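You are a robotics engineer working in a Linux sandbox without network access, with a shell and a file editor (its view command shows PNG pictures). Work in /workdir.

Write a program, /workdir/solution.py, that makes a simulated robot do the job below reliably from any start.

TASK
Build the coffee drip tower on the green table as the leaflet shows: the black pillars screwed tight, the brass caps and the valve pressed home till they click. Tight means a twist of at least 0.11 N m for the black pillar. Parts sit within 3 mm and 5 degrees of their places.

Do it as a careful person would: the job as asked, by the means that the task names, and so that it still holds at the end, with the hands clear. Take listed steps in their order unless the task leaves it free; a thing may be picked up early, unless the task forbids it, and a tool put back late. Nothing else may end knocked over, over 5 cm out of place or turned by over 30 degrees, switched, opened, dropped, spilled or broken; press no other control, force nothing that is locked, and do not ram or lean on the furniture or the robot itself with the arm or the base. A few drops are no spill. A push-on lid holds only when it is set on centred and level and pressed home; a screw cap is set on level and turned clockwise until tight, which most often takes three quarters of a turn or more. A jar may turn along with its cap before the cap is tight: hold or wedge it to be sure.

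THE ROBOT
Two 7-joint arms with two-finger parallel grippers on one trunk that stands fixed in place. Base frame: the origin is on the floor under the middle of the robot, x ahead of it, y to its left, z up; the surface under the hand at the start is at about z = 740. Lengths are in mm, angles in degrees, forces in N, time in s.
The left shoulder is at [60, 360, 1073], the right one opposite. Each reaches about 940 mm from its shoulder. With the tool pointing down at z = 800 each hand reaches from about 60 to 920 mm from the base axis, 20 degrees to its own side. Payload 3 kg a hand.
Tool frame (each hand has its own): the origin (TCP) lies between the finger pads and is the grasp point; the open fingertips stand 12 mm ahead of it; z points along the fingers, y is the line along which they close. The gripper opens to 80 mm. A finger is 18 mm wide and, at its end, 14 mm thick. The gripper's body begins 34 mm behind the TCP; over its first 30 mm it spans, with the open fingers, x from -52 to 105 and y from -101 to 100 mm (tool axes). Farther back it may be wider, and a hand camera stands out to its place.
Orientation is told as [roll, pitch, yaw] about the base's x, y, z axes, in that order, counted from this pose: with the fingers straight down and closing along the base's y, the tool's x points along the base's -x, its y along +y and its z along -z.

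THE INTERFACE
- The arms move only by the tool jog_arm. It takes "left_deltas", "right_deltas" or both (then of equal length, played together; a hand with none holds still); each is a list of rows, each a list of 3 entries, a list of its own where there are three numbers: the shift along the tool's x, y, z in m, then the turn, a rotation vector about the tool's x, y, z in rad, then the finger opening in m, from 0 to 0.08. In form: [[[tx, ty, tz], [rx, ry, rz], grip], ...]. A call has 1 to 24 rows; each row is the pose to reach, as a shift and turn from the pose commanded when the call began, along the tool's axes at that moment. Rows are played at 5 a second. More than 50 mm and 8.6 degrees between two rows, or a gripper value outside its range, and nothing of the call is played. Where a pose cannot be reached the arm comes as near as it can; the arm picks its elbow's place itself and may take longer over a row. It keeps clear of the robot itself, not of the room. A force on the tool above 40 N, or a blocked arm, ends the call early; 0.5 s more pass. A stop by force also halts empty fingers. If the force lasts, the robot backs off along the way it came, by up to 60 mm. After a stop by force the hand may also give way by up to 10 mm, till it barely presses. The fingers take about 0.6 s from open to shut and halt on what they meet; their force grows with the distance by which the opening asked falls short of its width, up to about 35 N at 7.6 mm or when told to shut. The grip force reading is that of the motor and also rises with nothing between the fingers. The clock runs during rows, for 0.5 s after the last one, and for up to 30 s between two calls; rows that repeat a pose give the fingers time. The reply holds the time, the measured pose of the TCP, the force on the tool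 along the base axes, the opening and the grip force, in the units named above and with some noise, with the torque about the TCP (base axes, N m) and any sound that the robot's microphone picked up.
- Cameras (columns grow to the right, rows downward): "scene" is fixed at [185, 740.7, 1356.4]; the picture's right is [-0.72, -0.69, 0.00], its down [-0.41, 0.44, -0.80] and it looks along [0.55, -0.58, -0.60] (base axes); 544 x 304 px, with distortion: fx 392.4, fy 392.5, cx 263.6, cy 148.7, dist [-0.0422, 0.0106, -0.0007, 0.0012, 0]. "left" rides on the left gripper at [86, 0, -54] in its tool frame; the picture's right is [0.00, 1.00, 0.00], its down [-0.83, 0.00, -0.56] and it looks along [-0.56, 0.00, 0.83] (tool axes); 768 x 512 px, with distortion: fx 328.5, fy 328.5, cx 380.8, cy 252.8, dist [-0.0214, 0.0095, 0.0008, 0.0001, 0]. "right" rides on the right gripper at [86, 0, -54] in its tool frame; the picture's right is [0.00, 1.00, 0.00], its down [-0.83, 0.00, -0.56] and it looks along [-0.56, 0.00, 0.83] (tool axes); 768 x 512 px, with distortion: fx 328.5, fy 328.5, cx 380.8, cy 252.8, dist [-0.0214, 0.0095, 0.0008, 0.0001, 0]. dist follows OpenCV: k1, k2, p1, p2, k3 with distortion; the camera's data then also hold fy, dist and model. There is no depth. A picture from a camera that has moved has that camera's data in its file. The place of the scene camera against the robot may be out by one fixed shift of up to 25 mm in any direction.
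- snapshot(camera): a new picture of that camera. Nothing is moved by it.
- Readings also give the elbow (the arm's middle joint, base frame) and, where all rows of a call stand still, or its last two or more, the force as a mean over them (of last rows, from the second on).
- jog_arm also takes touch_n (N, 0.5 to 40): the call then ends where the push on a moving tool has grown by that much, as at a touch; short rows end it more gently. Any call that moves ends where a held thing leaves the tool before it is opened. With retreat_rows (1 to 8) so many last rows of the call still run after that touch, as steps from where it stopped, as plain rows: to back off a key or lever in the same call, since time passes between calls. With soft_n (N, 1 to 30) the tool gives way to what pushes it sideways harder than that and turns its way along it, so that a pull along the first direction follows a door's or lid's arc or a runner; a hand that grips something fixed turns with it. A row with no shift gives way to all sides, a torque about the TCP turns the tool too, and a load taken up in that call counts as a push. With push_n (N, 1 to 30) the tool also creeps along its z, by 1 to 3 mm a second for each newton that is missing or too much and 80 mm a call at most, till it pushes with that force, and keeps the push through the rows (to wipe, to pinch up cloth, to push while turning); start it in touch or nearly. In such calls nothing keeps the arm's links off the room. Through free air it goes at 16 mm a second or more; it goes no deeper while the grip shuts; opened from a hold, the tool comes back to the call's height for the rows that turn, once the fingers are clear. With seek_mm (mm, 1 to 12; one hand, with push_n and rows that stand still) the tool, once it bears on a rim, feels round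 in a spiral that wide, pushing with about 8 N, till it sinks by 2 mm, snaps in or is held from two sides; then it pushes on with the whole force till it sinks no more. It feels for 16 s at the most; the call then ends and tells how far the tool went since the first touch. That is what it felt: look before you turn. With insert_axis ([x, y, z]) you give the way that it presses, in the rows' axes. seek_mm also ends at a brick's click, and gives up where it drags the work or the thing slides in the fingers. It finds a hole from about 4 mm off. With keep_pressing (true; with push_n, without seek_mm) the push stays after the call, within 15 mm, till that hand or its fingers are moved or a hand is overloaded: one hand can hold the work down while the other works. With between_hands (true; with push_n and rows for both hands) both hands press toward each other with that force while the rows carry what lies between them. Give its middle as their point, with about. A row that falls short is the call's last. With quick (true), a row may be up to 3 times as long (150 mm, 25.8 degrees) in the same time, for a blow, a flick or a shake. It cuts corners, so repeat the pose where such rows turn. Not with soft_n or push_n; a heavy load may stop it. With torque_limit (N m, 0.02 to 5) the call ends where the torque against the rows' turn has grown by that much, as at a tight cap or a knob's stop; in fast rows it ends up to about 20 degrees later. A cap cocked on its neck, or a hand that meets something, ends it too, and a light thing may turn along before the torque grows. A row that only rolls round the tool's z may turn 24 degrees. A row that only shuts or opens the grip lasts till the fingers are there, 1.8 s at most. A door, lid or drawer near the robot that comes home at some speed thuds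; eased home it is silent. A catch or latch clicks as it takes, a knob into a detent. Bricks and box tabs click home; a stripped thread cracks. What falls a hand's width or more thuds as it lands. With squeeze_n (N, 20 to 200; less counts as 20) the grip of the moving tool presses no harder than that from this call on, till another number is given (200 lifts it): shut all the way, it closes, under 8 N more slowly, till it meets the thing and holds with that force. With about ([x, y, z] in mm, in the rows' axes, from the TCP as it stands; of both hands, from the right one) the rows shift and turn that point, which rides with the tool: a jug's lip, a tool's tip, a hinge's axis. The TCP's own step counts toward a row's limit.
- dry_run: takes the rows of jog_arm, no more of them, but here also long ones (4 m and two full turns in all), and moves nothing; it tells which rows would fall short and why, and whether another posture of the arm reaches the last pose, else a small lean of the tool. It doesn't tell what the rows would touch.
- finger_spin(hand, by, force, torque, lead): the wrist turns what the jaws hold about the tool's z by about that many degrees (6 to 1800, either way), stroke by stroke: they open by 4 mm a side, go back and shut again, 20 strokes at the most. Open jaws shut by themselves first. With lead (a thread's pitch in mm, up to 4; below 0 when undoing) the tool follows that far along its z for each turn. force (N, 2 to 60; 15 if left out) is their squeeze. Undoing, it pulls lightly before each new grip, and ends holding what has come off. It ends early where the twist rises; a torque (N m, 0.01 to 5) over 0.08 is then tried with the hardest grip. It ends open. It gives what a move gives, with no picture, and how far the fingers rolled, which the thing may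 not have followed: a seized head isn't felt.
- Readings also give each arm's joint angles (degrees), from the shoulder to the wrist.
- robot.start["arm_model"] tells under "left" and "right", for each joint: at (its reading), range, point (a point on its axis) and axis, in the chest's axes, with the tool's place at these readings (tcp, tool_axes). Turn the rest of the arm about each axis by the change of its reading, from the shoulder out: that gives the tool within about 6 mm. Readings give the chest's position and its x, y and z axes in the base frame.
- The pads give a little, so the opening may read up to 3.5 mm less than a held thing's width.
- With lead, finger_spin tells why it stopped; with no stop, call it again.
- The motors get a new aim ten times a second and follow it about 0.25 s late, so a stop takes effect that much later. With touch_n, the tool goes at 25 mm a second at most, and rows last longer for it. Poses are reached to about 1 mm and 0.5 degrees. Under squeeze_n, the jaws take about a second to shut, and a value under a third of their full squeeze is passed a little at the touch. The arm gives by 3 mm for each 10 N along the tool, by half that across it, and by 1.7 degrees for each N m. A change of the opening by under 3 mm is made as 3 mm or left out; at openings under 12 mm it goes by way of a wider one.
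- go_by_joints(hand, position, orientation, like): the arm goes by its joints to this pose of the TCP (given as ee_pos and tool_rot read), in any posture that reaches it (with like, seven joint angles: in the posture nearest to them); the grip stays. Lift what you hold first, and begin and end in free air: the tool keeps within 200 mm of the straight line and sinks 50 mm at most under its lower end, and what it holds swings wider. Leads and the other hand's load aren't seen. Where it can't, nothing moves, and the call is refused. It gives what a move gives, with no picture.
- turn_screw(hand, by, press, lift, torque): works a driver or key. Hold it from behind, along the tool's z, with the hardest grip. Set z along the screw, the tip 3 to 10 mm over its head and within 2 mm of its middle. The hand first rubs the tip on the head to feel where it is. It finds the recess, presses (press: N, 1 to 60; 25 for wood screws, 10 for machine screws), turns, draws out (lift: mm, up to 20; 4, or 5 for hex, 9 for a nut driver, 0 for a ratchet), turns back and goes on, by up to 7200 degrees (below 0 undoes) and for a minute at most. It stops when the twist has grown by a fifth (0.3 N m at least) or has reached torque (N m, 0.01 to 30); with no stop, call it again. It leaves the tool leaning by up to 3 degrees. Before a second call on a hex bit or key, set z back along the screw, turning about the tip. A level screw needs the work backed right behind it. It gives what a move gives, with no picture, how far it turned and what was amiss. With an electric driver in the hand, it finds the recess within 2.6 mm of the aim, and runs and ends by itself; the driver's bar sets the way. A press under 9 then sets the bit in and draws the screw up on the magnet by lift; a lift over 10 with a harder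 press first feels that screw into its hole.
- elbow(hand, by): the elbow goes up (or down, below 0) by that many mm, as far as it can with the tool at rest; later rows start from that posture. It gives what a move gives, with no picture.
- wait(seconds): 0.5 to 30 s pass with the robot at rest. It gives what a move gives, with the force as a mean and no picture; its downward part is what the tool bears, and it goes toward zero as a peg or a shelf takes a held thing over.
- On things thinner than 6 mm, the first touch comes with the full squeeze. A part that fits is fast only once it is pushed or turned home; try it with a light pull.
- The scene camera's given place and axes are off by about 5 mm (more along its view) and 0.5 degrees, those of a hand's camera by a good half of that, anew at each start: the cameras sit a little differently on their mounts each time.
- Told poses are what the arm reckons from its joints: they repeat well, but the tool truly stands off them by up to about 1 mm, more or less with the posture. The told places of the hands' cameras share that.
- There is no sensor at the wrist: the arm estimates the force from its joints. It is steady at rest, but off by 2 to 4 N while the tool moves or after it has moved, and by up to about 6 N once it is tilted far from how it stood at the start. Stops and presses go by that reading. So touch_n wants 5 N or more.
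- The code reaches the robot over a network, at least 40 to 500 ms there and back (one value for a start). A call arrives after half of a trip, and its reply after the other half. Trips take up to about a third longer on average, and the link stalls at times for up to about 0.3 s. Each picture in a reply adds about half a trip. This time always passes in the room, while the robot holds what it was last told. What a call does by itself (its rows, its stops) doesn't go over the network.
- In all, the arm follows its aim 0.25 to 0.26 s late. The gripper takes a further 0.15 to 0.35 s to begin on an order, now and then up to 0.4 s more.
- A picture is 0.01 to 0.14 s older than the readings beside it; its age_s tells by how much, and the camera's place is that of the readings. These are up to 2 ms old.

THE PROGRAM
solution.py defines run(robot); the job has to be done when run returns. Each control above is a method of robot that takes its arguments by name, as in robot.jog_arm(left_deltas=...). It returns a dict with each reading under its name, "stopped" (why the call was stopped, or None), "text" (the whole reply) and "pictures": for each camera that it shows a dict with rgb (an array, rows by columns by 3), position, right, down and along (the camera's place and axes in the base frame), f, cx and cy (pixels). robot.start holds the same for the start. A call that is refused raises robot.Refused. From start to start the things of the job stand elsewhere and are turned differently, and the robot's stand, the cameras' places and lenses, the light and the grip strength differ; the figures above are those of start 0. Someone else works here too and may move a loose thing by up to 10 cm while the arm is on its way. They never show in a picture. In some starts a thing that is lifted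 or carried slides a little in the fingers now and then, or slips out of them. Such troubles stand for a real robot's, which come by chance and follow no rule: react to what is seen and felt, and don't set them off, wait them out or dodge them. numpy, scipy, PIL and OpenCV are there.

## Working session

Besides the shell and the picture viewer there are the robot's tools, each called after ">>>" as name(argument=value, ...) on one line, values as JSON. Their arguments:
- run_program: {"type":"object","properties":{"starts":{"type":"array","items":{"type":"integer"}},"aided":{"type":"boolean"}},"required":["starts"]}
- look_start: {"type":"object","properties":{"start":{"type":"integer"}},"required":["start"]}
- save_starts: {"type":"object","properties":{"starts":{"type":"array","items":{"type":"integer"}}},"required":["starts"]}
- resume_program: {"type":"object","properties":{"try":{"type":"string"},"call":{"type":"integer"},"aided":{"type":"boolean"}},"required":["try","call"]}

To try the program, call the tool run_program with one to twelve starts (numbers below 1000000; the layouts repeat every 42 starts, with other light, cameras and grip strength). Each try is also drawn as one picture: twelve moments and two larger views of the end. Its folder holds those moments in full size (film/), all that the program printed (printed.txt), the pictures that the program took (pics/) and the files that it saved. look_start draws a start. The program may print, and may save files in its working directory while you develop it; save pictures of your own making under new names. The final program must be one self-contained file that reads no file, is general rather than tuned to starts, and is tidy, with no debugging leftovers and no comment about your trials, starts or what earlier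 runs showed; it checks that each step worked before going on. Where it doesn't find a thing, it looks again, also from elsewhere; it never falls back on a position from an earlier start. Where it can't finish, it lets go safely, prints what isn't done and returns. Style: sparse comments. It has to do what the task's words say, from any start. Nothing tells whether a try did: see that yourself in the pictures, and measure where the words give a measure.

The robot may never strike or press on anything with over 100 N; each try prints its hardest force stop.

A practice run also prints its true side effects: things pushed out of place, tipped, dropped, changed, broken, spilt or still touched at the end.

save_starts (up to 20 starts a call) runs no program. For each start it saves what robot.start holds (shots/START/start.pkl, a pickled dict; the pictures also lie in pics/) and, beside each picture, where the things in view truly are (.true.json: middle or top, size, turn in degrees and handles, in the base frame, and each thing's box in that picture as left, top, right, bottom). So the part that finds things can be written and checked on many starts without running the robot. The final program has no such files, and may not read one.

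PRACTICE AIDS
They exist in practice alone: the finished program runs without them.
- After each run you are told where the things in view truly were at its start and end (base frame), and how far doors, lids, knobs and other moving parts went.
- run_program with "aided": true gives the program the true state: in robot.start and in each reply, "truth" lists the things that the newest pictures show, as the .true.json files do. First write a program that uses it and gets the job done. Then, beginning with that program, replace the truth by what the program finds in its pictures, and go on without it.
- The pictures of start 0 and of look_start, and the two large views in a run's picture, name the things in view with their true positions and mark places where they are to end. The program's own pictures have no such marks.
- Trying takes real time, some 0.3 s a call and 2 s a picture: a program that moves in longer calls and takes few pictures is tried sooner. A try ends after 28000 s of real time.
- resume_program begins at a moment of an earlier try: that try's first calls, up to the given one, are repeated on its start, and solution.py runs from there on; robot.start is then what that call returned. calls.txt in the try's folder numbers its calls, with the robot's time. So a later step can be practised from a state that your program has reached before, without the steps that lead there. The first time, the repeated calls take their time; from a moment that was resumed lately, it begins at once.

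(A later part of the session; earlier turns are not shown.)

```bash
cd /workdir && cat src/27_finding.py src/28_reach.py src/30_arm.py
```

```text
# ---------------------------------------------------------------- finding things on the table

COLOURS = {
    "table": ((-0.06, -0.05, -0.75), (0.06, 0.05, 0.35)),
    "wood": ((0.28, -0.18, -1.4), (0.62, 0.16, -0.1)),
    "beech": ((0.3, -0.45, -1.0), (0.56, -0.15, 0.3)),
    "black": ((-0.1, -0.1, -4.0), (0.35, 0.35, -0.95)),
    "amber": ((0.4, -0.9, -1.5), (1.0, -0.05, -0.1)),
    "blue": ((-0.6, 0.28, -1.2), (-0.08, 0.9, 0.0)),
    "red": ((0.6, -0.3, -1.4), (2.0, 0.3, 0.1)),
    "steel": ((0.07, 0.07, -0.9), (0.27, 0.27, 0.6)),
    "glass": ((0.025, 0.025, -0.3), (0.22, 0.22, 0.6)),
    "brass": ((0.17, -1.5, -1.3), (0.52, -0.3, 0.6)),
}


def votes(views, points, colour, hidden=None):
    """In how many views each point has that colour, and how many show it."""
    low, high = COLOURS[colour]
    yes, shown = np.zeros(points.shape[:-1]), np.zeros(points.shape[:-1])
    for view in views:
        pixels = view.project(points)
        seen, found = view.sees(pixels), view.colour(pixels)
        if hidden is not None:
            seen &= ~hidden(view.cam.p, points)
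        yes += seen & (found > low).all(-1) & (found < high).all(-1)
        shown += seen
    return yes, shown


def share_of(views, points, colour, hidden=None):
    yes, shown = votes(views, points, colour, hidden)
    return yes / np.maximum(shown, 1)


def scan(views, outline, rest, spots, hidden=None):
    """How well a part, resting like rest does at the origin, matches at each spot; and how many views show it."""
    total, count = np.zeros(len(spots)), np.zeros(len(spots))
    tiles = np.unique(np.floor(spots[:, :2] / 64), axis=0, return_inverse=True)[1].ravel()
    for tile in range(tiles.max() + 1 if len(spots) else 0):
        members = np.flatnonzero(tiles == tile)
        middle = spots[members].mean(0)
        pose = rest.shifted(middle)
        for view in views:
            points, _, normals = trace(view, outline, pose, hidden)
            if len(points) > 12:
                every = np.linspace(0, len(points) - 1, min(len(points), 44)).astype(int)
                pixels = view.project(pose(points[every])[:, None] + (spots[members] - middle))
                seen = view.sees(pixels)
                total[members] += (view.edge(pixels, normals[every]) * seen).mean(0)
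                count[members] += seen.mean(0)
    return total / np.maximum(count, 1), count


def peaks(spots, scores, apart, most):
    found, scores = [], scores.copy()
    while len(found) < most and len(scores) and scores.max() > 0:
        found.append(spots[scores.argmax()])
        scores[np.linalg.norm(spots - found[-1], axis=1) < apart] = 0
    return found


def table_grid(middle, reach, step):
    return grid(reach, step) + [middle[0], middle[1], TABLE]


class Table:
    """A map of the table top: where it is bare, and where the leaflets' stands hide it up to its far edge."""

    def __init__(self, views, middle):
        cells = table_grid(middle, 640, 4)
        self.cells = cells.reshape(2 * [math.isqrt(len(cells))] + [3])
        green = votes(views, self.cells, "table")[0] > 0
        _, labels, stats, _ = cv2.connectedComponentsWithStats(cv2.erode(green.astype(np.uint8), np.ones((3, 3))))
        main = cv2.dilate((labels == 1 + stats[1:, cv2.CC_STAT_AREA].argmax()).astype(np.uint8), np.ones((3, 3)))
        corners = cv2.boxPoints(cv2.minAreaRect(cv2.findNonZero(main)))
        top = cv2.fillConvexPoly(np.zeros_like(main), corners.astype(np.int32), 1) > 0
        behind = top & (np.cumsum(main[::-1], 0)[::-1] == 0)
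        blocks = cv2.connectedComponents(cv2.morphologyEx((top & ~green).astype(np.uint8), cv2.MORPH_OPEN, np.ones((9, 9))))[1]
        self.stand = behind | (np.isin(blocks, blocks[behind]) & (blocks > 0))
        self.top, self.bare = top & ~self.stand, top & green
        self.steel = share_of(views, self.cells + Z * 12, "steel") > 0.3
        self.raised = votes(views, self.cells + Z * 11, "table")[0] == 0
        self.leeway = 4 * cv2.distanceTransform(self.top.astype(np.uint8), cv2.DIST_L2, 3)

    def at(self, layer, points):
        index = np.clip(np.rint((np.asarray(points) - self.cells[0, 0]) / 4).astype(int), 0, len(layer) - 1)
        return layer[index[..., 0], index[..., 1]]

    def spots(self, middle, reach, step):
        spots = table_grid(middle, reach, step)
        return spots[self.at(self.top, spots)]

    def clutter(self, things):
        """Points on whatever else stands on the table."""
        low = self.top & ~self.bare & self.raised & (self.leeway > 8)
        for kind, pose in things:
            if pose.p[2] < TABLE + 5 or kind is CAP:
                shadow = cv2.convexHull(np.float32((pose(kind.skin) - self.cells[0, 0])[:, 1::-1] / 4))
                shadow = cv2.fillConvexPoly(np.zeros(low.shape, np.uint8), np.rint(shadow).astype(np.int32), 1)
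                low &= (cv2.dilate(shadow, np.ones((5, 5))) == 0) | (self.steel & (kind in (CAP, BASE)))
        low = cv2.morphologyEx(low.astype(np.uint8), cv2.MORPH_OPEN, np.ones((3, 3)))
        rows, columns = np.indices(low.shape)
        keep = (low > 0) & ((cv2.erode(low, np.ones((3, 3))) == 0) | ((rows % 3 == 0) & (columns % 3 == 0)))
        near_steel = cv2.dilate((self.steel & (low > 0)).astype(np.uint8), np.ones((7, 7))) > 0
        points = [self.cells[keep] + Z * np.where(near_steel[keep], 12, 24)[:, None]]
        depth = 4 * np.cumsum(self.stand, 0)
        keep = self.stand & (depth[-1] > 40) & (columns % 4 == 0) & ((depth <= 70) | ((rows % 6 == 0) & (depth < 150)))
        return np.vstack(points + [self.cells[keep] + Z * np.minimum(4 * depth[keep], 285)[:, None]])


def girdle(r, z, count=4):
    return [heading(360 * k / count) * r + Z * z for k in range(count)]


# The colour of each kind, points that show it, and the heights of what it may stand on.
LOOKS = {
    RING: ("wood", girdle(32, 10, 6), (0,)),
    BLACK: ("black", [Z * 65, Z * 40, Z * 15, Z * 90], (12, 0)),
    BEECH: ("beech", [Z * 65, Z * 40, Z * 15, Z * 90], (12, 0)),
    CARAFE: ("amber", girdle(14, 25), (0,)),
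    TANK: ("blue", girdle(14, 45), (0,)),
    COVER: ("wood", girdle(18, 16, 6), (0,)),
    FILTER: ("red", [Z * 44, Z * 48], (0,)),
    SPREADER: ("steel", girdle(12, 12), (0,)),
    GLASS: ("glass", girdle(14, 35), (0,)),
    VALVE: ("brass", [Z * 96, Z * 102, Z * 108, Z * 60], (15, 0)),
    CAP: ("brass", girdle(4.5, 10) + [Z * 5, Z * 15], (0, 11)),
}
ANY_WAY_ROUND = {RING: Outline().circle(23.5, 10).circle(40.8, 10), BLACK: pin_outline(124).flank(10.2, 1, 99)}


def resting(kind):
    """How the part rests on a level top, with its middle over the origin."""
    if kind is not CAP:
        return upright(np.zeros(3))
    R = turn(Y * 101)
    return Pose(Z * 8 - R[:, 2] * 10, R)


def screen_round(things, p):
    return Screen([(kind, pose) for kind, pose in things if dist(pose.p[:2], p[:2]) < 190])


def likeness(views, kind, pose, hidden=None):
    """From 0 to 1, how much the views look like such a part at this pose."""
    colour, marks, _ = LOOKS[kind]
    yes, shown = votes(views, pose(marks), colour, hidden)
    score = match(views, kind.outline, pose, hidden=hidden)[0] * yes.sum() / max(shown.sum(), 1)
    if kind is CAP:
        score *= 1 - share_of(views, pose(Z * 10) + np.array(girdle(17, 0, 8)), colour).mean()
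    return float(score)


def find_parts(views, kind, spots, most, others):
    """Up to so many parts of this kind at these spots, apart from the others; the likeliest first."""
    colour, marks, floors = LOOKS[kind]
    rest, found = resting(kind), []
    marks = rest(marks)
    for other, pose in others:
        if not (kind is CAP and other in (RING, BASE)):
            room = (41 if other is RING else other.radius) + min(kind.radius, 41) - 5
            spots = spots[np.hypot(*(spots - pose(Z * other.outline.middle))[:, :2].T) > room]
    for floor in floors:
        near = spots + Z * floor
        near = near[share_of(views, near + marks[0], colour) > 0.15]
        scores = share_of(views, near[:, None] + marks, colour).mean(1)
        near, scores = near[scores > 0.3], scores[scores > 0.3]
        if kind is not CAP:
            scores *= scan(views, ANY_WAY_ROUND.get(kind, kind.outline), rest, near)[0]
        yaws = np.arange(0, 360, 15) if kind is CAP else np.arange(0, kind.period or 1, 4)
        for p in peaks(near, scores, kind.radius + 4, most + (5 if kind is CAP else 2)):
            hidden = screen_round(others, p)
            pose, _ = locate(views, kind.outline, rest.shifted(p), 4, yaws, hidden=hidden)
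            found.append((likeness(views, kind, pose, hidden), Part(kind, pose, p[2])))
    parts = []
    for score, part in sorted(found, key=lambda item: -item[0]):
        if score > 0.35 and all(dist(part.middle[:2], other.middle[:2]) > 1.5 * kind.radius for other in parts):
            part.score = score
            parts.append(part)
    return parts[:most]


def fit_hold(view, kind, hold):
    """How a part sits in the fingers, where it may have slid or tipped since it sat at hold; and how well that matches."""
    outline, coarse, origin = kind.outline, view.shrunk(4), np.zeros(3)

    def fitted(seen, start, play):
        roll, spin = (3, 3) if kind is RING else (0.4, 1 if kind is BLACK else 1e-3)
        spread = (play, 0.4, play, roll, 1.5 * play, 0.7 if kind in (CAP, RING) else 1e-3, spin)
        pose = refine([seen], outline, lambda x: view.tool @ Pose(x[:3], turn(x[3:6])) @ start @ upright(origin, x[6]), spread)
        return view.tool.inv() @ pose

    def merit(other):
        return match([view], outline, view.tool @ other)[0] - 0.012 * min(dist(other.p, hold.p), 6) - 0.004 * min(twist(other, hold), 10)

    shifts = grid(12, 1.5, X, Z)
    extras = itertools.product((-8, -4, 0, 4, 8), (-6, -3, 0, 3, 6)) if kind is RING else [(0, 0)]
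    tipped = [Pose(origin, turn([roll, pitch, 0])) @ hold @ upright(origin, spin) for roll, spin in extras for pitch in range(-24, 25, 3)]
    scores = np.array([match([coarse], outline, view.tool @ h, shifts @ view.tool.R.T) for h in tipped])
    starts = [tipped[i].shifted(shifts[scores[i].argmax()]) for i in np.argsort(-scores.max(1))[:5]]
    best = max([fitted(view, hold, 0.4)] + [fitted(view, fitted(coarse, start, 1.5), 1) for start in [hold] + starts], key=merit)
    return best, float(match([view], outline, view.tool @ best)[0])


def follow(views, outline, last, hidden):
    """The tower's pose, which is near the last one unless the views clearly show otherwise; and how well it matches."""
    kept = refine(views, outline, lambda x: last @ upright([x[0], x[1], 0], x[2]), (0.7, 0.7, 0.08), hidden, (5, 3, 2, 1.5, 1.5))
    score = float(match(views, outline, kept, hidden=hidden)[0])
    moved, other = locate(views, outline, last, 8, np.arange(-14, 15, 2), hidden=hidden)
    return (moved, other) if other > score + 0.05 else (kept, score)


def find_rack(views, parts):
    rows = [np.array([part.pose.p for part in parts if part.kind is kind and part.floor > TABLE]) for kind in (BLACK, BEECH)]
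    if len(rows[0]) < 3 or len(rows[1]) < 3:
        return None
    guess = upright([*rows[0].mean(0)[:2], TABLE], bearing(rows[1].mean(0) - rows[0].mean(0)))
    pose, score = locate(views, rack_outline(), guess, 3, (-1, 0, 1))
    return pose if score > 0.3 else None


def find_base(views, middle, reach):
    spots = table_grid(middle, reach, 4)
    spots = spots[share_of(views, spots + Z * 23, "wood") > 0.5]
    scores, _ = scan(views, BASE.outline, upright(np.zeros(3)), spots)
    found = [locate(views, BASE.outline, upright(p), 6, np.arange(-60, 60, 3), 1.5) for p in peaks(spots, scores, 30, 3)]
    pose, score = max(found, key=lambda item: item[1], default=(None, 0.0))
    return pose and upright(pose.p, wrap(pose.yaw, 120)), score


def calibrate(views, base):
    """Fits the camera's place on its hand, and the base's pose, to views of the base from several sides."""
    def fitted_alone(view):
        pose, _ = locate([view], BASE.outline, base, 12, (-3, 0, 3), 1.5)
        return refine([view], BASE.outline, lambda x: Pose(pose.p + x[:3], turn(Z * x[3]) @ pose.R), (5, 5, 5, 2), widths=(5, 4, 3, 2))

    def misfit(y):
        fix, pose = unpacked(y)
        for view in views:
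            view.correct(fix)
        return np.concatenate([np.sum(v.project(pose(p)) * n, 1) - goal for v, (p, n, goal, _) in zip(views, data)])

    def unpacked(y):
        return Pose(y[:3], turn(y[3:6])), upright(base.p + [y[6], y[7], 0], base.yaw + y[8])

    x, poses = np.zeros(9), [fitted_alone(view) for view in views]
    for width, scale in ((2, 3), (2.5, 1), (1.5, 0.5), (1.5, 0.4)):
        data = [edge_targets(view, BASE.outline, pose, width) for view, pose in zip(views, poses)]
        x = settle(misfit, x, np.concatenate([d[3] for d in data]), (5, 5, 5, 0.4, 0.4, 0.4, 10, 10, 5), scale)
        misfit(x)
        for view in views:
            view.forget_fingers()
        poses = [unpacked(x)[1]] * len(views)
    return unpacked(x)


# ---------------------------------------------------------------- reach and clearance

SHOULDER = {"left": np.array([60.0, 360.0, 1073.0]), "right": np.array([60.0, -360.0, 1073.0])}
UPPER_ARM, FOREARM, WRIST_OFFSET, HAND_LENGTH = 326.6, 392.8, 88.0, 207.0
FOREARM_KINK = math.atan2(82.5, 384)


def cross(a, b):
    return np.array([a[1] * b[2] - a[2] * b[1], a[2] * b[0] - a[0] * b[2], a[0] * b[1] - a[1] * b[0]])


def direction(v):
    return v / max(math.sqrt(v @ v), 1e-9)


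class Posture:
    """The arm with its elbow up and its tool at pose."""

    def __init__(self, hand, pose):
        shoulder, z = SHOULDER[hand], pose.axis
        self.knuckle = pose.p - HAND_LENGTH * z
        forearm = direction((self.knuckle - shoulder) * [1, 1, 0]) + 0.2 * Z
        for _ in range(5):
            out = direction(forearm - (forearm @ z) * z)
            self.wrist = self.knuckle - WRIST_OFFSET * out
            self.span = math.sqrt((self.wrist - shoulder) @ (self.wrist - shoulder))
            along = (self.wrist - shoulder) / self.span
            up = direction(Z - along[2] * along)
            foot = min((UPPER_ARM ** 2 - FOREARM ** 2 + self.span ** 2) / (2 * self.span), UPPER_ARM)
            self.elbow = shoulder + foot * along + math.sqrt(max(UPPER_ARM ** 2 - foot ** 2, 0)) * up
            bone, side = direction(self.wrist - self.elbow), cross(up, along)
            forearm = bone * math.cos(FOREARM_KINK) + cross(side, bone) * math.sin(FOREARM_KINK)
        self.forearm, self.hinge = forearm, direction(cross(forearm, z))
        self.bend = math.degrees(math.acos(max(-1, min(1, forearm @ z))))
        self.roll = math.degrees(math.acos(max(-1, min(1, self.hinge @ side))))
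        spin = math.degrees(math.atan2(pose.R[:, 1] @ -out, pose.R[:, 0] @ -out))
        self.spin = wrap(spin * (1 if hand == "right" else -1) - 45) + 45

    @property
    def feasible(self):
        return 250 < self.span < 716 and 14 < self.bend < 160 and self.roll < 115 and -108 < self.spin < 197

    @property
    def strain(self):
        return (max(self.span - 670, 0) / 25) ** 2 + (max(30 - self.bend, 0) / 12) ** 2 + (self.roll / 70) ** 2 \
            + (self.spin / 110) ** 2 + (max(330 - self.span, 0) / 50) ** 2

    def links(self, pose):
        """Capsules round the wrist and forearm: two ends and a radius."""
        return ((pose.p - 145 * pose.axis, self.knuckle - 10 * pose.axis, 50), (self.knuckle, self.wrist, 50),
                (self.wrist - 70 * self.hinge, self.wrist + 70 * self.hinge, 54),
                (self.wrist, self.wrist - 250 * self.forearm, 62), (self.wrist - 250 * self.forearm, self.elbow, 75))


def hand_boxes(gap):
    """The hand in its tool frame: lower and upper corners. The first four are the fingers."""
    h = gap / 2
    boxes = [((-9, h, -5), (9, h + 15, 12)), ((-9, -h - 15, -5), (9, -h, 12)),
             ((-10.5, h + 5, -34), (10.5, h + 26, -5)), ((-10.5, -h - 26, -34), (10.5, -h - 5, -5)),
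             ((-19, -102, -100), (19, 102, -34)), ((-32, -50, -105), (32, 50, -75)), ((-52, -21, -82), (-28, 21, -41)),
             ((73, -16, -84), (109, 16, -45)), ((19, -6, -95), (73, 6, -66)), ((-80, -80, -160), (80, 80, -104))]
    return np.array(boxes, float)


CORNERS = np.array(list(itertools.product((0, 1), repeat=3)))


def heights(pose, boxes):
    """How far each box is above the table."""
    return (boxes[:, CORNERS, np.arange(3)] @ pose.R[2]).min(1) + pose.p[2] - TABLE


class Room:
    """Everything to keep clear of, as points, and the hands and poses that have proved bad."""

    def __init__(self, points, failed=()):
        self.points, self.failed = points, failed

    def gaps(self, pose, boxes):
        """The distance of each box from the nearest obstacle."""
        near = self.points - pose.p
        near = near[np.einsum("ij,ij->i", near, near) < 215 ** 2] @ pose.R
        if not len(near):
            return np.full(len(boxes), 50.0)
        outside = np.maximum(np.maximum(boxes[:, None, 0] - near, near - boxes[:, None, 1]), 0)
        return np.sqrt(np.einsum("ijk,ijk->ij", outside, outside).min(1))

    def has_failed(self, hand, pose):
        return any(hand == name and dist(pose.p, bad.p) < 25 and twist(pose, bad) < 11 for name, bad in self.failed)

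    def arm_gap(self, pose, posture):
        links = posture.links(pose)
        high = self.points[self.points[:, 2] > min(min(a[2], b[2]) - r for a, b, r in links) - 40]
        gap = 40.0
        for a, b, r in links if len(high) else ():
            share = np.clip((high - a) @ (b - a) / ((b - a) @ (b - a)), 0, 1)
            off = high - a - share[:, None] * (b - a)
            gap = min(gap, math.sqrt(np.einsum("ij,ij->i", off, off).min()) - r)
        return gap


# ---------------------------------------------------------------- the arms

def between(a, b, share):
    return Pose(a.p + (b.p - a.p) * share, a.R @ turn(turn_of(a.R.T @ b.R) * share))


def steps_to(a, b, shift=40.0, swing=7.5):
    turning = turn_of(a.R.T @ b.R)
    count = max(1, math.ceil(dist(a.p, b.p) / shift), math.ceil(np.linalg.norm(turning) / swing))
    shares = np.arange(1, count + 1)[:, None] / count
    return [Pose(p, a.R @ R) for p, R in zip(a.p + (b.p - a.p) * shares, turn(turning * shares))]


class Arm:
    def __init__(self, robot, name, state):
        self.robot, self.name, self.state = robot, name, state
        self.opening = min(80.0, self.gap)
        self.fix = Pose(np.zeros(3))
        self.part = self.hold = None
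        self.heard = ""

    @property
    def pose(self):
        rpy = Rotation.from_euler("xyz", self.state[self.name + "_tool_rot"], degrees=True)
        return Pose(self.state[self.name + "_ee_pos"], rpy.as_matrix() @ DOWN)

    @property
    def gap(self):
        return float(self.state[self.name + "_finger_gap"])

    @property
    def force(self):
        return np.array(self.state[self.name + "_ft_force"], float)

    @property
    def boxes(self):
        return hand_boxes(self.gap) if self.part is None else loaded_boxes(self.part.kind, self.hold)

    @property
    def load(self):
        return [(self.part.kind, self.pose @ self.hold)] if self.part else []

    def call(self, control, **arguments):
        reply = getattr(self.robot, control)(**arguments)
        self.state.update(reply)
        self.heard += "".join(line for line in reply["text"].splitlines() if line.startswith("heard"))
        return reply

    def rows(self, poses):
        back = self.pose.inv()
        moves = [back @ pose for pose in poses]
        return [[(m.p / 1000).tolist(), np.radians(turn_of(m.R)).tolist(), self.opening / 1000] for m in moves]

    def jog(self, poses, **options):
        return self.call("jog_arm", **{self.name + "_deltas": self.rows(poses)}, **options)

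    def move(self, *stations, shift=40.0, **options):
        """Goes through the stations in straight lines, easing in and out of each; gives why it stopped, if it did."""
        poses = []
        for a, b in zip((self.pose, *stations), stations):
            steps = steps_to(a, b, shift)
            if len(steps) > 2 and shift > 10:
                steps = [between(a, steps[0], 0.4), *steps[:-1], between(steps[-2], b, 0.6), b]
            poses += steps + [b] * (b is not stations[-1])
        for i in range(0, len(poses), 24):
            stopped = self.jog(poses[i:i + 24], **options)["stopped"]
            if stopped:
                return stopped
        return None

    def lift(self, by, **options):
        return self.move(self.pose.shifted(Z * by), **options)

    def grip(self, opening, **options):
        self.opening = float(np.clip(opening, 0, 80))
        self.jog([self.pose] * 2, **options)

    def look(self):
        return View(self.robot.snapshot(camera=self.name)["pictures"][self.name], self.gap, self.fix)
```

```bash
cd /workdir && cat src/40_plan.py src/45_bench.py
```

```text
# ---------------------------------------------------------------- planning

def loaded_boxes(kind, hold):
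    skin = hold(kind.skin)
    return np.concatenate([hand_boxes(span(kind, hold)), [[skin.min(0), skin.max(0)]]])


def clearance(room, hand, pose, boxes):
    """The least gap round hand, load and arm; below 0 out of reach."""
    posture = Posture(hand, pose)
    if not posture.feasible:
        return -1.0
    return min(heights(pose, boxes).min(), room.gaps(pose, boxes).min(), room.arm_gap(pose, posture) + 5)


def facing_out(hand, p):
    return tool(bearing(p - SHOULDER[hand]))


def within_reach(hand, pose):
    """The pose, drawn level toward the middle of the arm's range as far as need be."""
    for _ in range(40):
        posture = Posture(hand, pose)
        if posture.feasible and posture.strain < 3:
            break
        pose = pose.shifted(unit((SHOULDER[hand] + X * 450 - pose.p) * [1, 1, 0]) * 15)
    return pose


def route(room, hand, start, goal, boxes):
    """The shortest clear way from a family of ways over and round things, as a list of stations."""
    ends = [(pose.p, min(clearance(room, hand, pose, boxes), 25) - 1.5) for pose in (start, goal)]
    known = {}

    def passable(a, b):
        if (a, b) not in known:
            known[a, b] = all(clearance(room, hand, pose, boxes) >= min([22] + [gap + 0.2 * dist(p, pose.p) for p, gap in ends])
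                              for pose in steps_to(a, b, 16, 6)[::-1])
        return known[a, b]

    def refuges(pose):
        inward = unit((SHOULDER[hand] - pose.p) * [1, 1, 0])
        spots = [(pose.p + Z * up + inward * pull, pull) for up in (0, 50, 110, 180, 270, 370) for pull in (0, 70, 150, 280)]
        found = [Pose(p, pose.R) for p, pull in spots[1:] if pull < 200]
        found += [Pose(p, facing_out(hand, p)) for p, pull in spots[1:]]
        return [pose] + [spot for spot in found if spot.p[2] < 1260 and clearance(room, hand, spot, boxes) >= 22]

    def effort(a, b):
        return dist(a.p, b.p) + 2.5 * twist(a, b) + 40 * (a is not b)

    ways = sorted(itertools.product(refuges(start), refuges(goal)), key=lambda w: effort(start, w[0]) + effort(*w) + effort(w[1], goal))
    for a, b in ways:
        if (a is start or passable(start, a)) and (b is goal or passable(b, goal)) and passable(a, b):
            return [a] * (a is not start) + [b] * (b is not goal) + [goal]
    return None


def toe(lean):
    """How far the fingertips reach below the TCP."""
    return 12 * math.cos(math.radians(lean)) + 9 * abs(math.sin(math.radians(lean)))


def hold_on(kind, lean, side=0, deeper=0):
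    """An upright part's pose in the frame of a tool that holds it; side is for the rings, which are held by their wall."""
    R = tool(30 if kind is BLACK else 0, lean)
    grasp = Pose(Z * (kind.tip - deeper + toe(lean)) - R[:, 2] * [3.5, 3.5, 0], R)
    if kind is RING:
        grasp = upright(heading(60) * 31.4, 60 + 90 * side) @ grasp
    return grasp.inv()


def hold_lying(part, lean, yaw, aside=0):
    """The same for a part on its side; at yaw 0 the camera looks toward its top."""
    kind, ahead = part.kind, bearing(part.pose.axis) + yaw
    R = tool(ahead, lean)
    p = part.pose(Z * (kind.tip + 6 if kind is not CAP else 15 if lean <= -28 and yaw == 0 else 10))
    p += heading(ahead) * aside - 3.5 * R[:, 2]
    p[2] = max(p[2], part.floor + 1.2 + toe(lean))
    return Pose(p, R).inv() @ part.pose


def span(kind, hold):
    """The part's width between the fingers."""
    askew = min(abs(hold.axis[1]), 1)
    return kind.width if kind is not CAP else 8 + 8 * math.sqrt(1 - askew ** 2) + 12 * askew


def centred(kind, found, planned):
    """The hold once the closing fingers have drawn the part between them."""
    if kind is RING:
        return planned.shifted(Z * (found.p[2] - planned.p[2]))
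    return Pose([found.p[0], planned.p[1], found.p[2]], planned.R)


def awkwardness(room, hand, pose, gap, rise):
    """The cost of working at pose and of coming down there from that far above; infinite where that can't be done."""
    boxes, cost = hand_boxes(gap), 0.0
    least = min(40.0, 4 + heights(pose, boxes[4:]).min())
    if least < 6.5 or room.has_failed(hand, pose):
        return math.inf
    for share in np.linspace(0, 1, 2 + int(rise / 25)):
        spot = pose.shifted(Z * rise * share)
        posture = Posture(hand, spot)
        if not posture.feasible:
            return math.inf
        gaps = room.gaps(spot, boxes)
        least = min(least, 1.5 * gaps[:4].min() + 1, gaps[4:].min(), room.arm_gap(spot, posture))
        if least < 2.5:
            return math.inf
        cost = max(cost, posture.strain)
    return cost + 30 / least


# ---------------------------------------------------------------- what stands where, and how to move it

class Step:
    """A part's place on the base; it engages over the last entry mm, guided by the parts of these steps."""

    def __init__(self, kind, z, entry, guides, post=None):
        self.kind, self.entry, self.guides = kind, entry, guides
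        self.seat = upright([*((0, 0) if post is None else POSTS[post]), z])
        self.rise = {CARAFE: 130, FILTER: 80, VALVE: 90, CAP: 25}.get(kind, entry + 35)
        self.done = kind is BASE


def leaflet():
    base = Step(BASE, 0, 0, [])
    black = [Step(BLACK, 23, 11, [base], k) for k in range(3)]
    carafe = Step(CARAFE, 23, 6, [base] + black)
    low = Step(RING, 123, 24, black)
    glass = Step(GLASS, 115, 18, [low])
    inside = [Step(FILTER, 119, 9, [glass]), Step(SPREADER, 176, 7, [glass])]
    beech = [Step(BEECH, 133, 14, [low, black[k]], k) for k in range(3)]
    high = Step(RING, 233, 19, beech)
    caps = [Step(CAP, 243, 9, [beech[k]], k) for k in range(3)]
    tank = Step(TANK, 225, 18, [high])
    valve = Step(VALVE, 216, 12, [tank])
    return [base, *black, carafe, low, glass, *inside, *beech, high, *caps, tank, valve, Step(COVER, 296, 38, [tank, valve])]


def outline_of(steps):
    outline = Outline()
    for step in steps:
        outline.join(step.kind.outline, step.seat)
    return outline


def alike(pose, period):
    return [pose @ upright([0, 0, 0], a) for a in range(0, 360, period or 15)]


def fitting_holds(part):
    """The holds in which the part can go into its place, each with a cost."""
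    kind = part.kind
    if part.lying:
        return [(hold_lying(part, lean, 0), (lean + 40) / 5) for lean in (-40, -34, -28) if kind is CAP]
    leans = (0,) if kind in (BLACK, FILTER) else (0, 6, 12, -10, 20, -20, 28, -30, -38)
    return [(hold_on(kind, lean, side), (lean / 15) ** 2) for lean in leans for side in ((1, -1) if kind is RING else (0,))]


def carrying_holds(part):
    """The holds in which the part can be moved on the table."""
    kind, leans = part.kind, (0, 10, -10, 20, -20, 28, -28, 35, -35, 42, -42, 49, -49)
    if part.lying:
        return [(hold_lying(part, lean, yaw, aside), (lean / 15) ** 2 + (1 + 3 * abs(heading(yaw)[1])) * (yaw % 180 > 0) + abs(aside) / 2)
                for lean in leans for yaw in range(0, 360, 15) for aside in (0, 4, -4)]
    deeper = {FILTER: 3, SPREADER: 7, COVER: 7}.get(kind, 0)
    return [(hold_on(kind, lean, side, deeper), (lean / 15) ** 2) for lean in leans for side in ((1, -1) if kind is RING else (0,))]


def easiest(room, hand, poses, hold, gap, rise):
    back = hold.inv()
    return min(((awkwardness(room, hand, pose @ back, gap, rise), pose) for pose in poses), key=lambda option: option[0])


Transfer = collections.namedtuple("Transfer", "cost hand part hold start end")
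NO_TRANSFER = Transfer(math.inf, None, None, None, None, None)


def by_cost(transfers):
    return sorted((transfer for transfer in transfers if transfer.cost < math.inf), key=lambda transfer: transfer.cost)


def cheapest(transfers):
    return (by_cost(transfers) + [NO_TRANSFER])[0]


def with_pick(room, part, transfers, spare=0.0):
    """Adds to each transfer how to take the part; keeps those that cost at most spare more than the best."""
    starts = [part.pose] if part.lying else alike(part.pose, part.kind.period)
    found, least = [], math.inf
    for transfer in by_cost(transfers):
        if transfer.cost < least + spare:
            cost, start = easiest(room, transfer.hand, starts, transfer.hold, span(part.kind, transfer.hold) + part.kind.slack, 60)
            found.append(transfer._replace(cost=transfer.cost + cost, part=part, start=start))
            least = min(least, found[-1].cost)
    return [transfer for transfer in by_cost(found) if transfer.cost <= least + spare]


def with_put(room, transfer, ends, gap, rise):
    cost, end = easiest(room, transfer.hand, ends, transfer.hold, gap, rise)
    return transfer._replace(cost=transfer.cost + cost, end=end)


def either_hand(part, holds):
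    return [Transfer(cost, hand, part, hold, None, None) for hand in HANDS for hold, cost in holds]


def picks(room, part, spare=0.0):
    return with_pick(room, part, either_hand(part, carrying_holds(part)), spare)


class Bench:
    def __init__(self):
        self.steps = leaflet()
        self.base = self.table = None
        self.loose, self.failed = [], []
        self.clutter = np.zeros((0, 3))

    def tower(self, before=None):
        """The parts of the tower as it is, or as it will be when that step is due."""
        built = [step for step in self.steps if step.done] if before is None else self.steps[:self.steps.index(before)]
        return [(step.kind, self.base @ step.seat) for step in built if self.base]

    def things(self, without=None, before=None):
        return self.tower(before) + [(part.kind, part.pose) for part in self.loose if part is not without]

    def room(self, things):
        return Room(np.vstack([self.clutter] + [pose(kind.skin) for kind, pose in things]), self.failed)

    def missing(self, kind):
        return sum(step.kind is kind and not step.done for step in self.steps) - sum(part.kind is kind for part in self.loose)

    def take_stock(self, views, middle, reach):
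        """Looks for the missing parts in these views; tells whether all are known now."""
        spots = self.table.spots(middle, reach, 2.5)
        for kind in LOOKS:
            if self.missing(kind) > 0:
                self.loose += find_parts(views, kind, spots, self.missing(kind), self.things())
        return not any(self.missing(kind) for kind in LOOKS)

    def map_clutter(self, views):
        rack = find_rack(views, self.loose)
        self.clutter = self.table.clutter(self.things())
        if rack:
            outside = (abs(rack.inv()(self.clutter)[:, :2] - RACK_MIDDLE) > RACK_SIZE / 2 + 20).any(1)
            self.clutter = np.vstack([self.clutter[outside], rack(rack_skin())])

    def free_spots(self, room, kind):
        """Bare places near the robot with most room round them."""
        spots = self.table.spots((550, self.base.p[1]), 420, 30)
        spots = spots[(abs(spots[:, 0] - 560) < 165) & self.table.at(self.table.bare, spots) & (self.table.at(self.table.leeway, spots) > 70)]
        gaps = np.array([np.hypot(*(room.points[:, :2] - p[:2]).T).min() for p in spots])
        merit = 200 + np.minimum(gaps, 120) - 0.1 * np.hypot(*(spots - [520, 0, 0])[:, :2].T) \
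            + 0.3 * np.minimum(np.hypot(*(spots - self.base.p)[:, :2].T), 260)
        return peaks(spots, merit * (gaps > kind.radius + 25), 100, 6)

    def ways_in(self, step, part, room):
        kind = step.kind
        seats = alike((self.base @ step.seat).shifted(Z * 22 * (kind is FILTER)), 120 if kind is RING else 0)
        return [with_put(room, transfer, seats, kind.width + kind.leave, step.rise) for transfer in either_hand(part, fitting_holds(part))]

    def direct(self, step, part):
        room = self.room(self.things(part))
        return cheapest(with_pick(room, part, self.ways_in(step, part, room)))

    def staging(self, step, part):
        """A transfer to a spot on the table from where the part can be brought into its place."""
        now, then, kind = self.room(self.things(part)), self.room(self.things(part, step)), part.kind
        taken = picks(now, part, 8)[:24]
        rests = [Part(kind, upright(spot, yaw) @ part.at_origin) for spot in self.free_spots(then, kind)
                 for yaw in (range(0, 360, 30) if part.lying else (0,))]
        ways = self.ways_in(step, part, then) if taken else []
        best = NO_TRANSFER
        for onward in by_cost(cheapest(with_pick(then, rest, ways)) for rest in rests):
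            ends = [onward.part.pose] if part.lying else alike(onward.part.pose, 120 if kind is RING else 0)
            for transfer in taken:
                if transfer.cost + onward.cost + 1 < best.cost:
                    transfer = transfer._replace(cost=transfer.cost + onward.cost)
                    best = cheapest([best, with_put(now, transfer, ends, span(kind, transfer.hold) + 8, 50)])
        return best

    def last_step(self, kind):
        return [step for step in self.steps if step.kind is kind][-1]

    def unblocking(self, part):
        """A transfer that clears another loose part out of the way to this one."""
        for way in picks(self.room(self.tower()), part, 3)[:1]:
            grasp, gap = way.start @ way.hold.inv(), span(part.kind, way.hold) + part.kind.slack
            costs = [(awkwardness(Room(other.pose(other.kind.skin)), way.hand, grasp, gap, 60), other) for other in self.loose if other is not part]
            for cost, other in sorted(costs, key=lambda item: -item[0]):
                if cost > min(c for c, _ in costs) + 3:
                    transfer = self.staging(self.last_step(other.kind), other)
                    if transfer.part:
                        return transfer
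        return NO_TRANSFER

    def walled_in(self, part, after):
        """Whether the part has to be moved before this step, because the step makes it much harder to take."""
        due = self.last_step(part.kind)
        if self.steps.index(due) <= self.steps.index(after):
            return False
        if part.ease is None:
            part.ease = [cheapest(picks(self.room(self.tower(step)), part)).cost for step in (None, due)]
        now, later = part.ease
        if later <= now + 3:
            return False
        return cheapest(picks(self.room(self.tower(self.steps[self.steps.index(after) + 1])), part)).cost > now + 2

    def aside(self, step, part):
        transfer = self.staging(step, part)
        return transfer if transfer.part else self.unblocking(part)

    def plan(self, step):
        """The next transfer toward this step, and whether it ends in the step's place."""
        riding = [part for part in self.loose if part.kind is CAP and part.floor > TABLE + 5]
        for part in self.loose:
            if part in riding or self.walled_in(part, step):
                transfer = self.aside(self.last_step(part.kind), part)
                if transfer.part:
                    return transfer, False
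        parts = [part for part in self.loose if part.kind is step.kind]
        direct = cheapest(self.direct(step, part) for part in parts)
        staged = cheapest(self.staging(step, part) for part in parts) if direct.cost > 14 else NO_TRANSFER
        if direct.cost < staged.cost + 3:
            return direct, True
        for transfer in itertools.chain([staged], map(self.unblocking, parts)):
            if transfer.part:
                return transfer, False
        raise Trouble("no way to take and place the " + step.kind.name)
```

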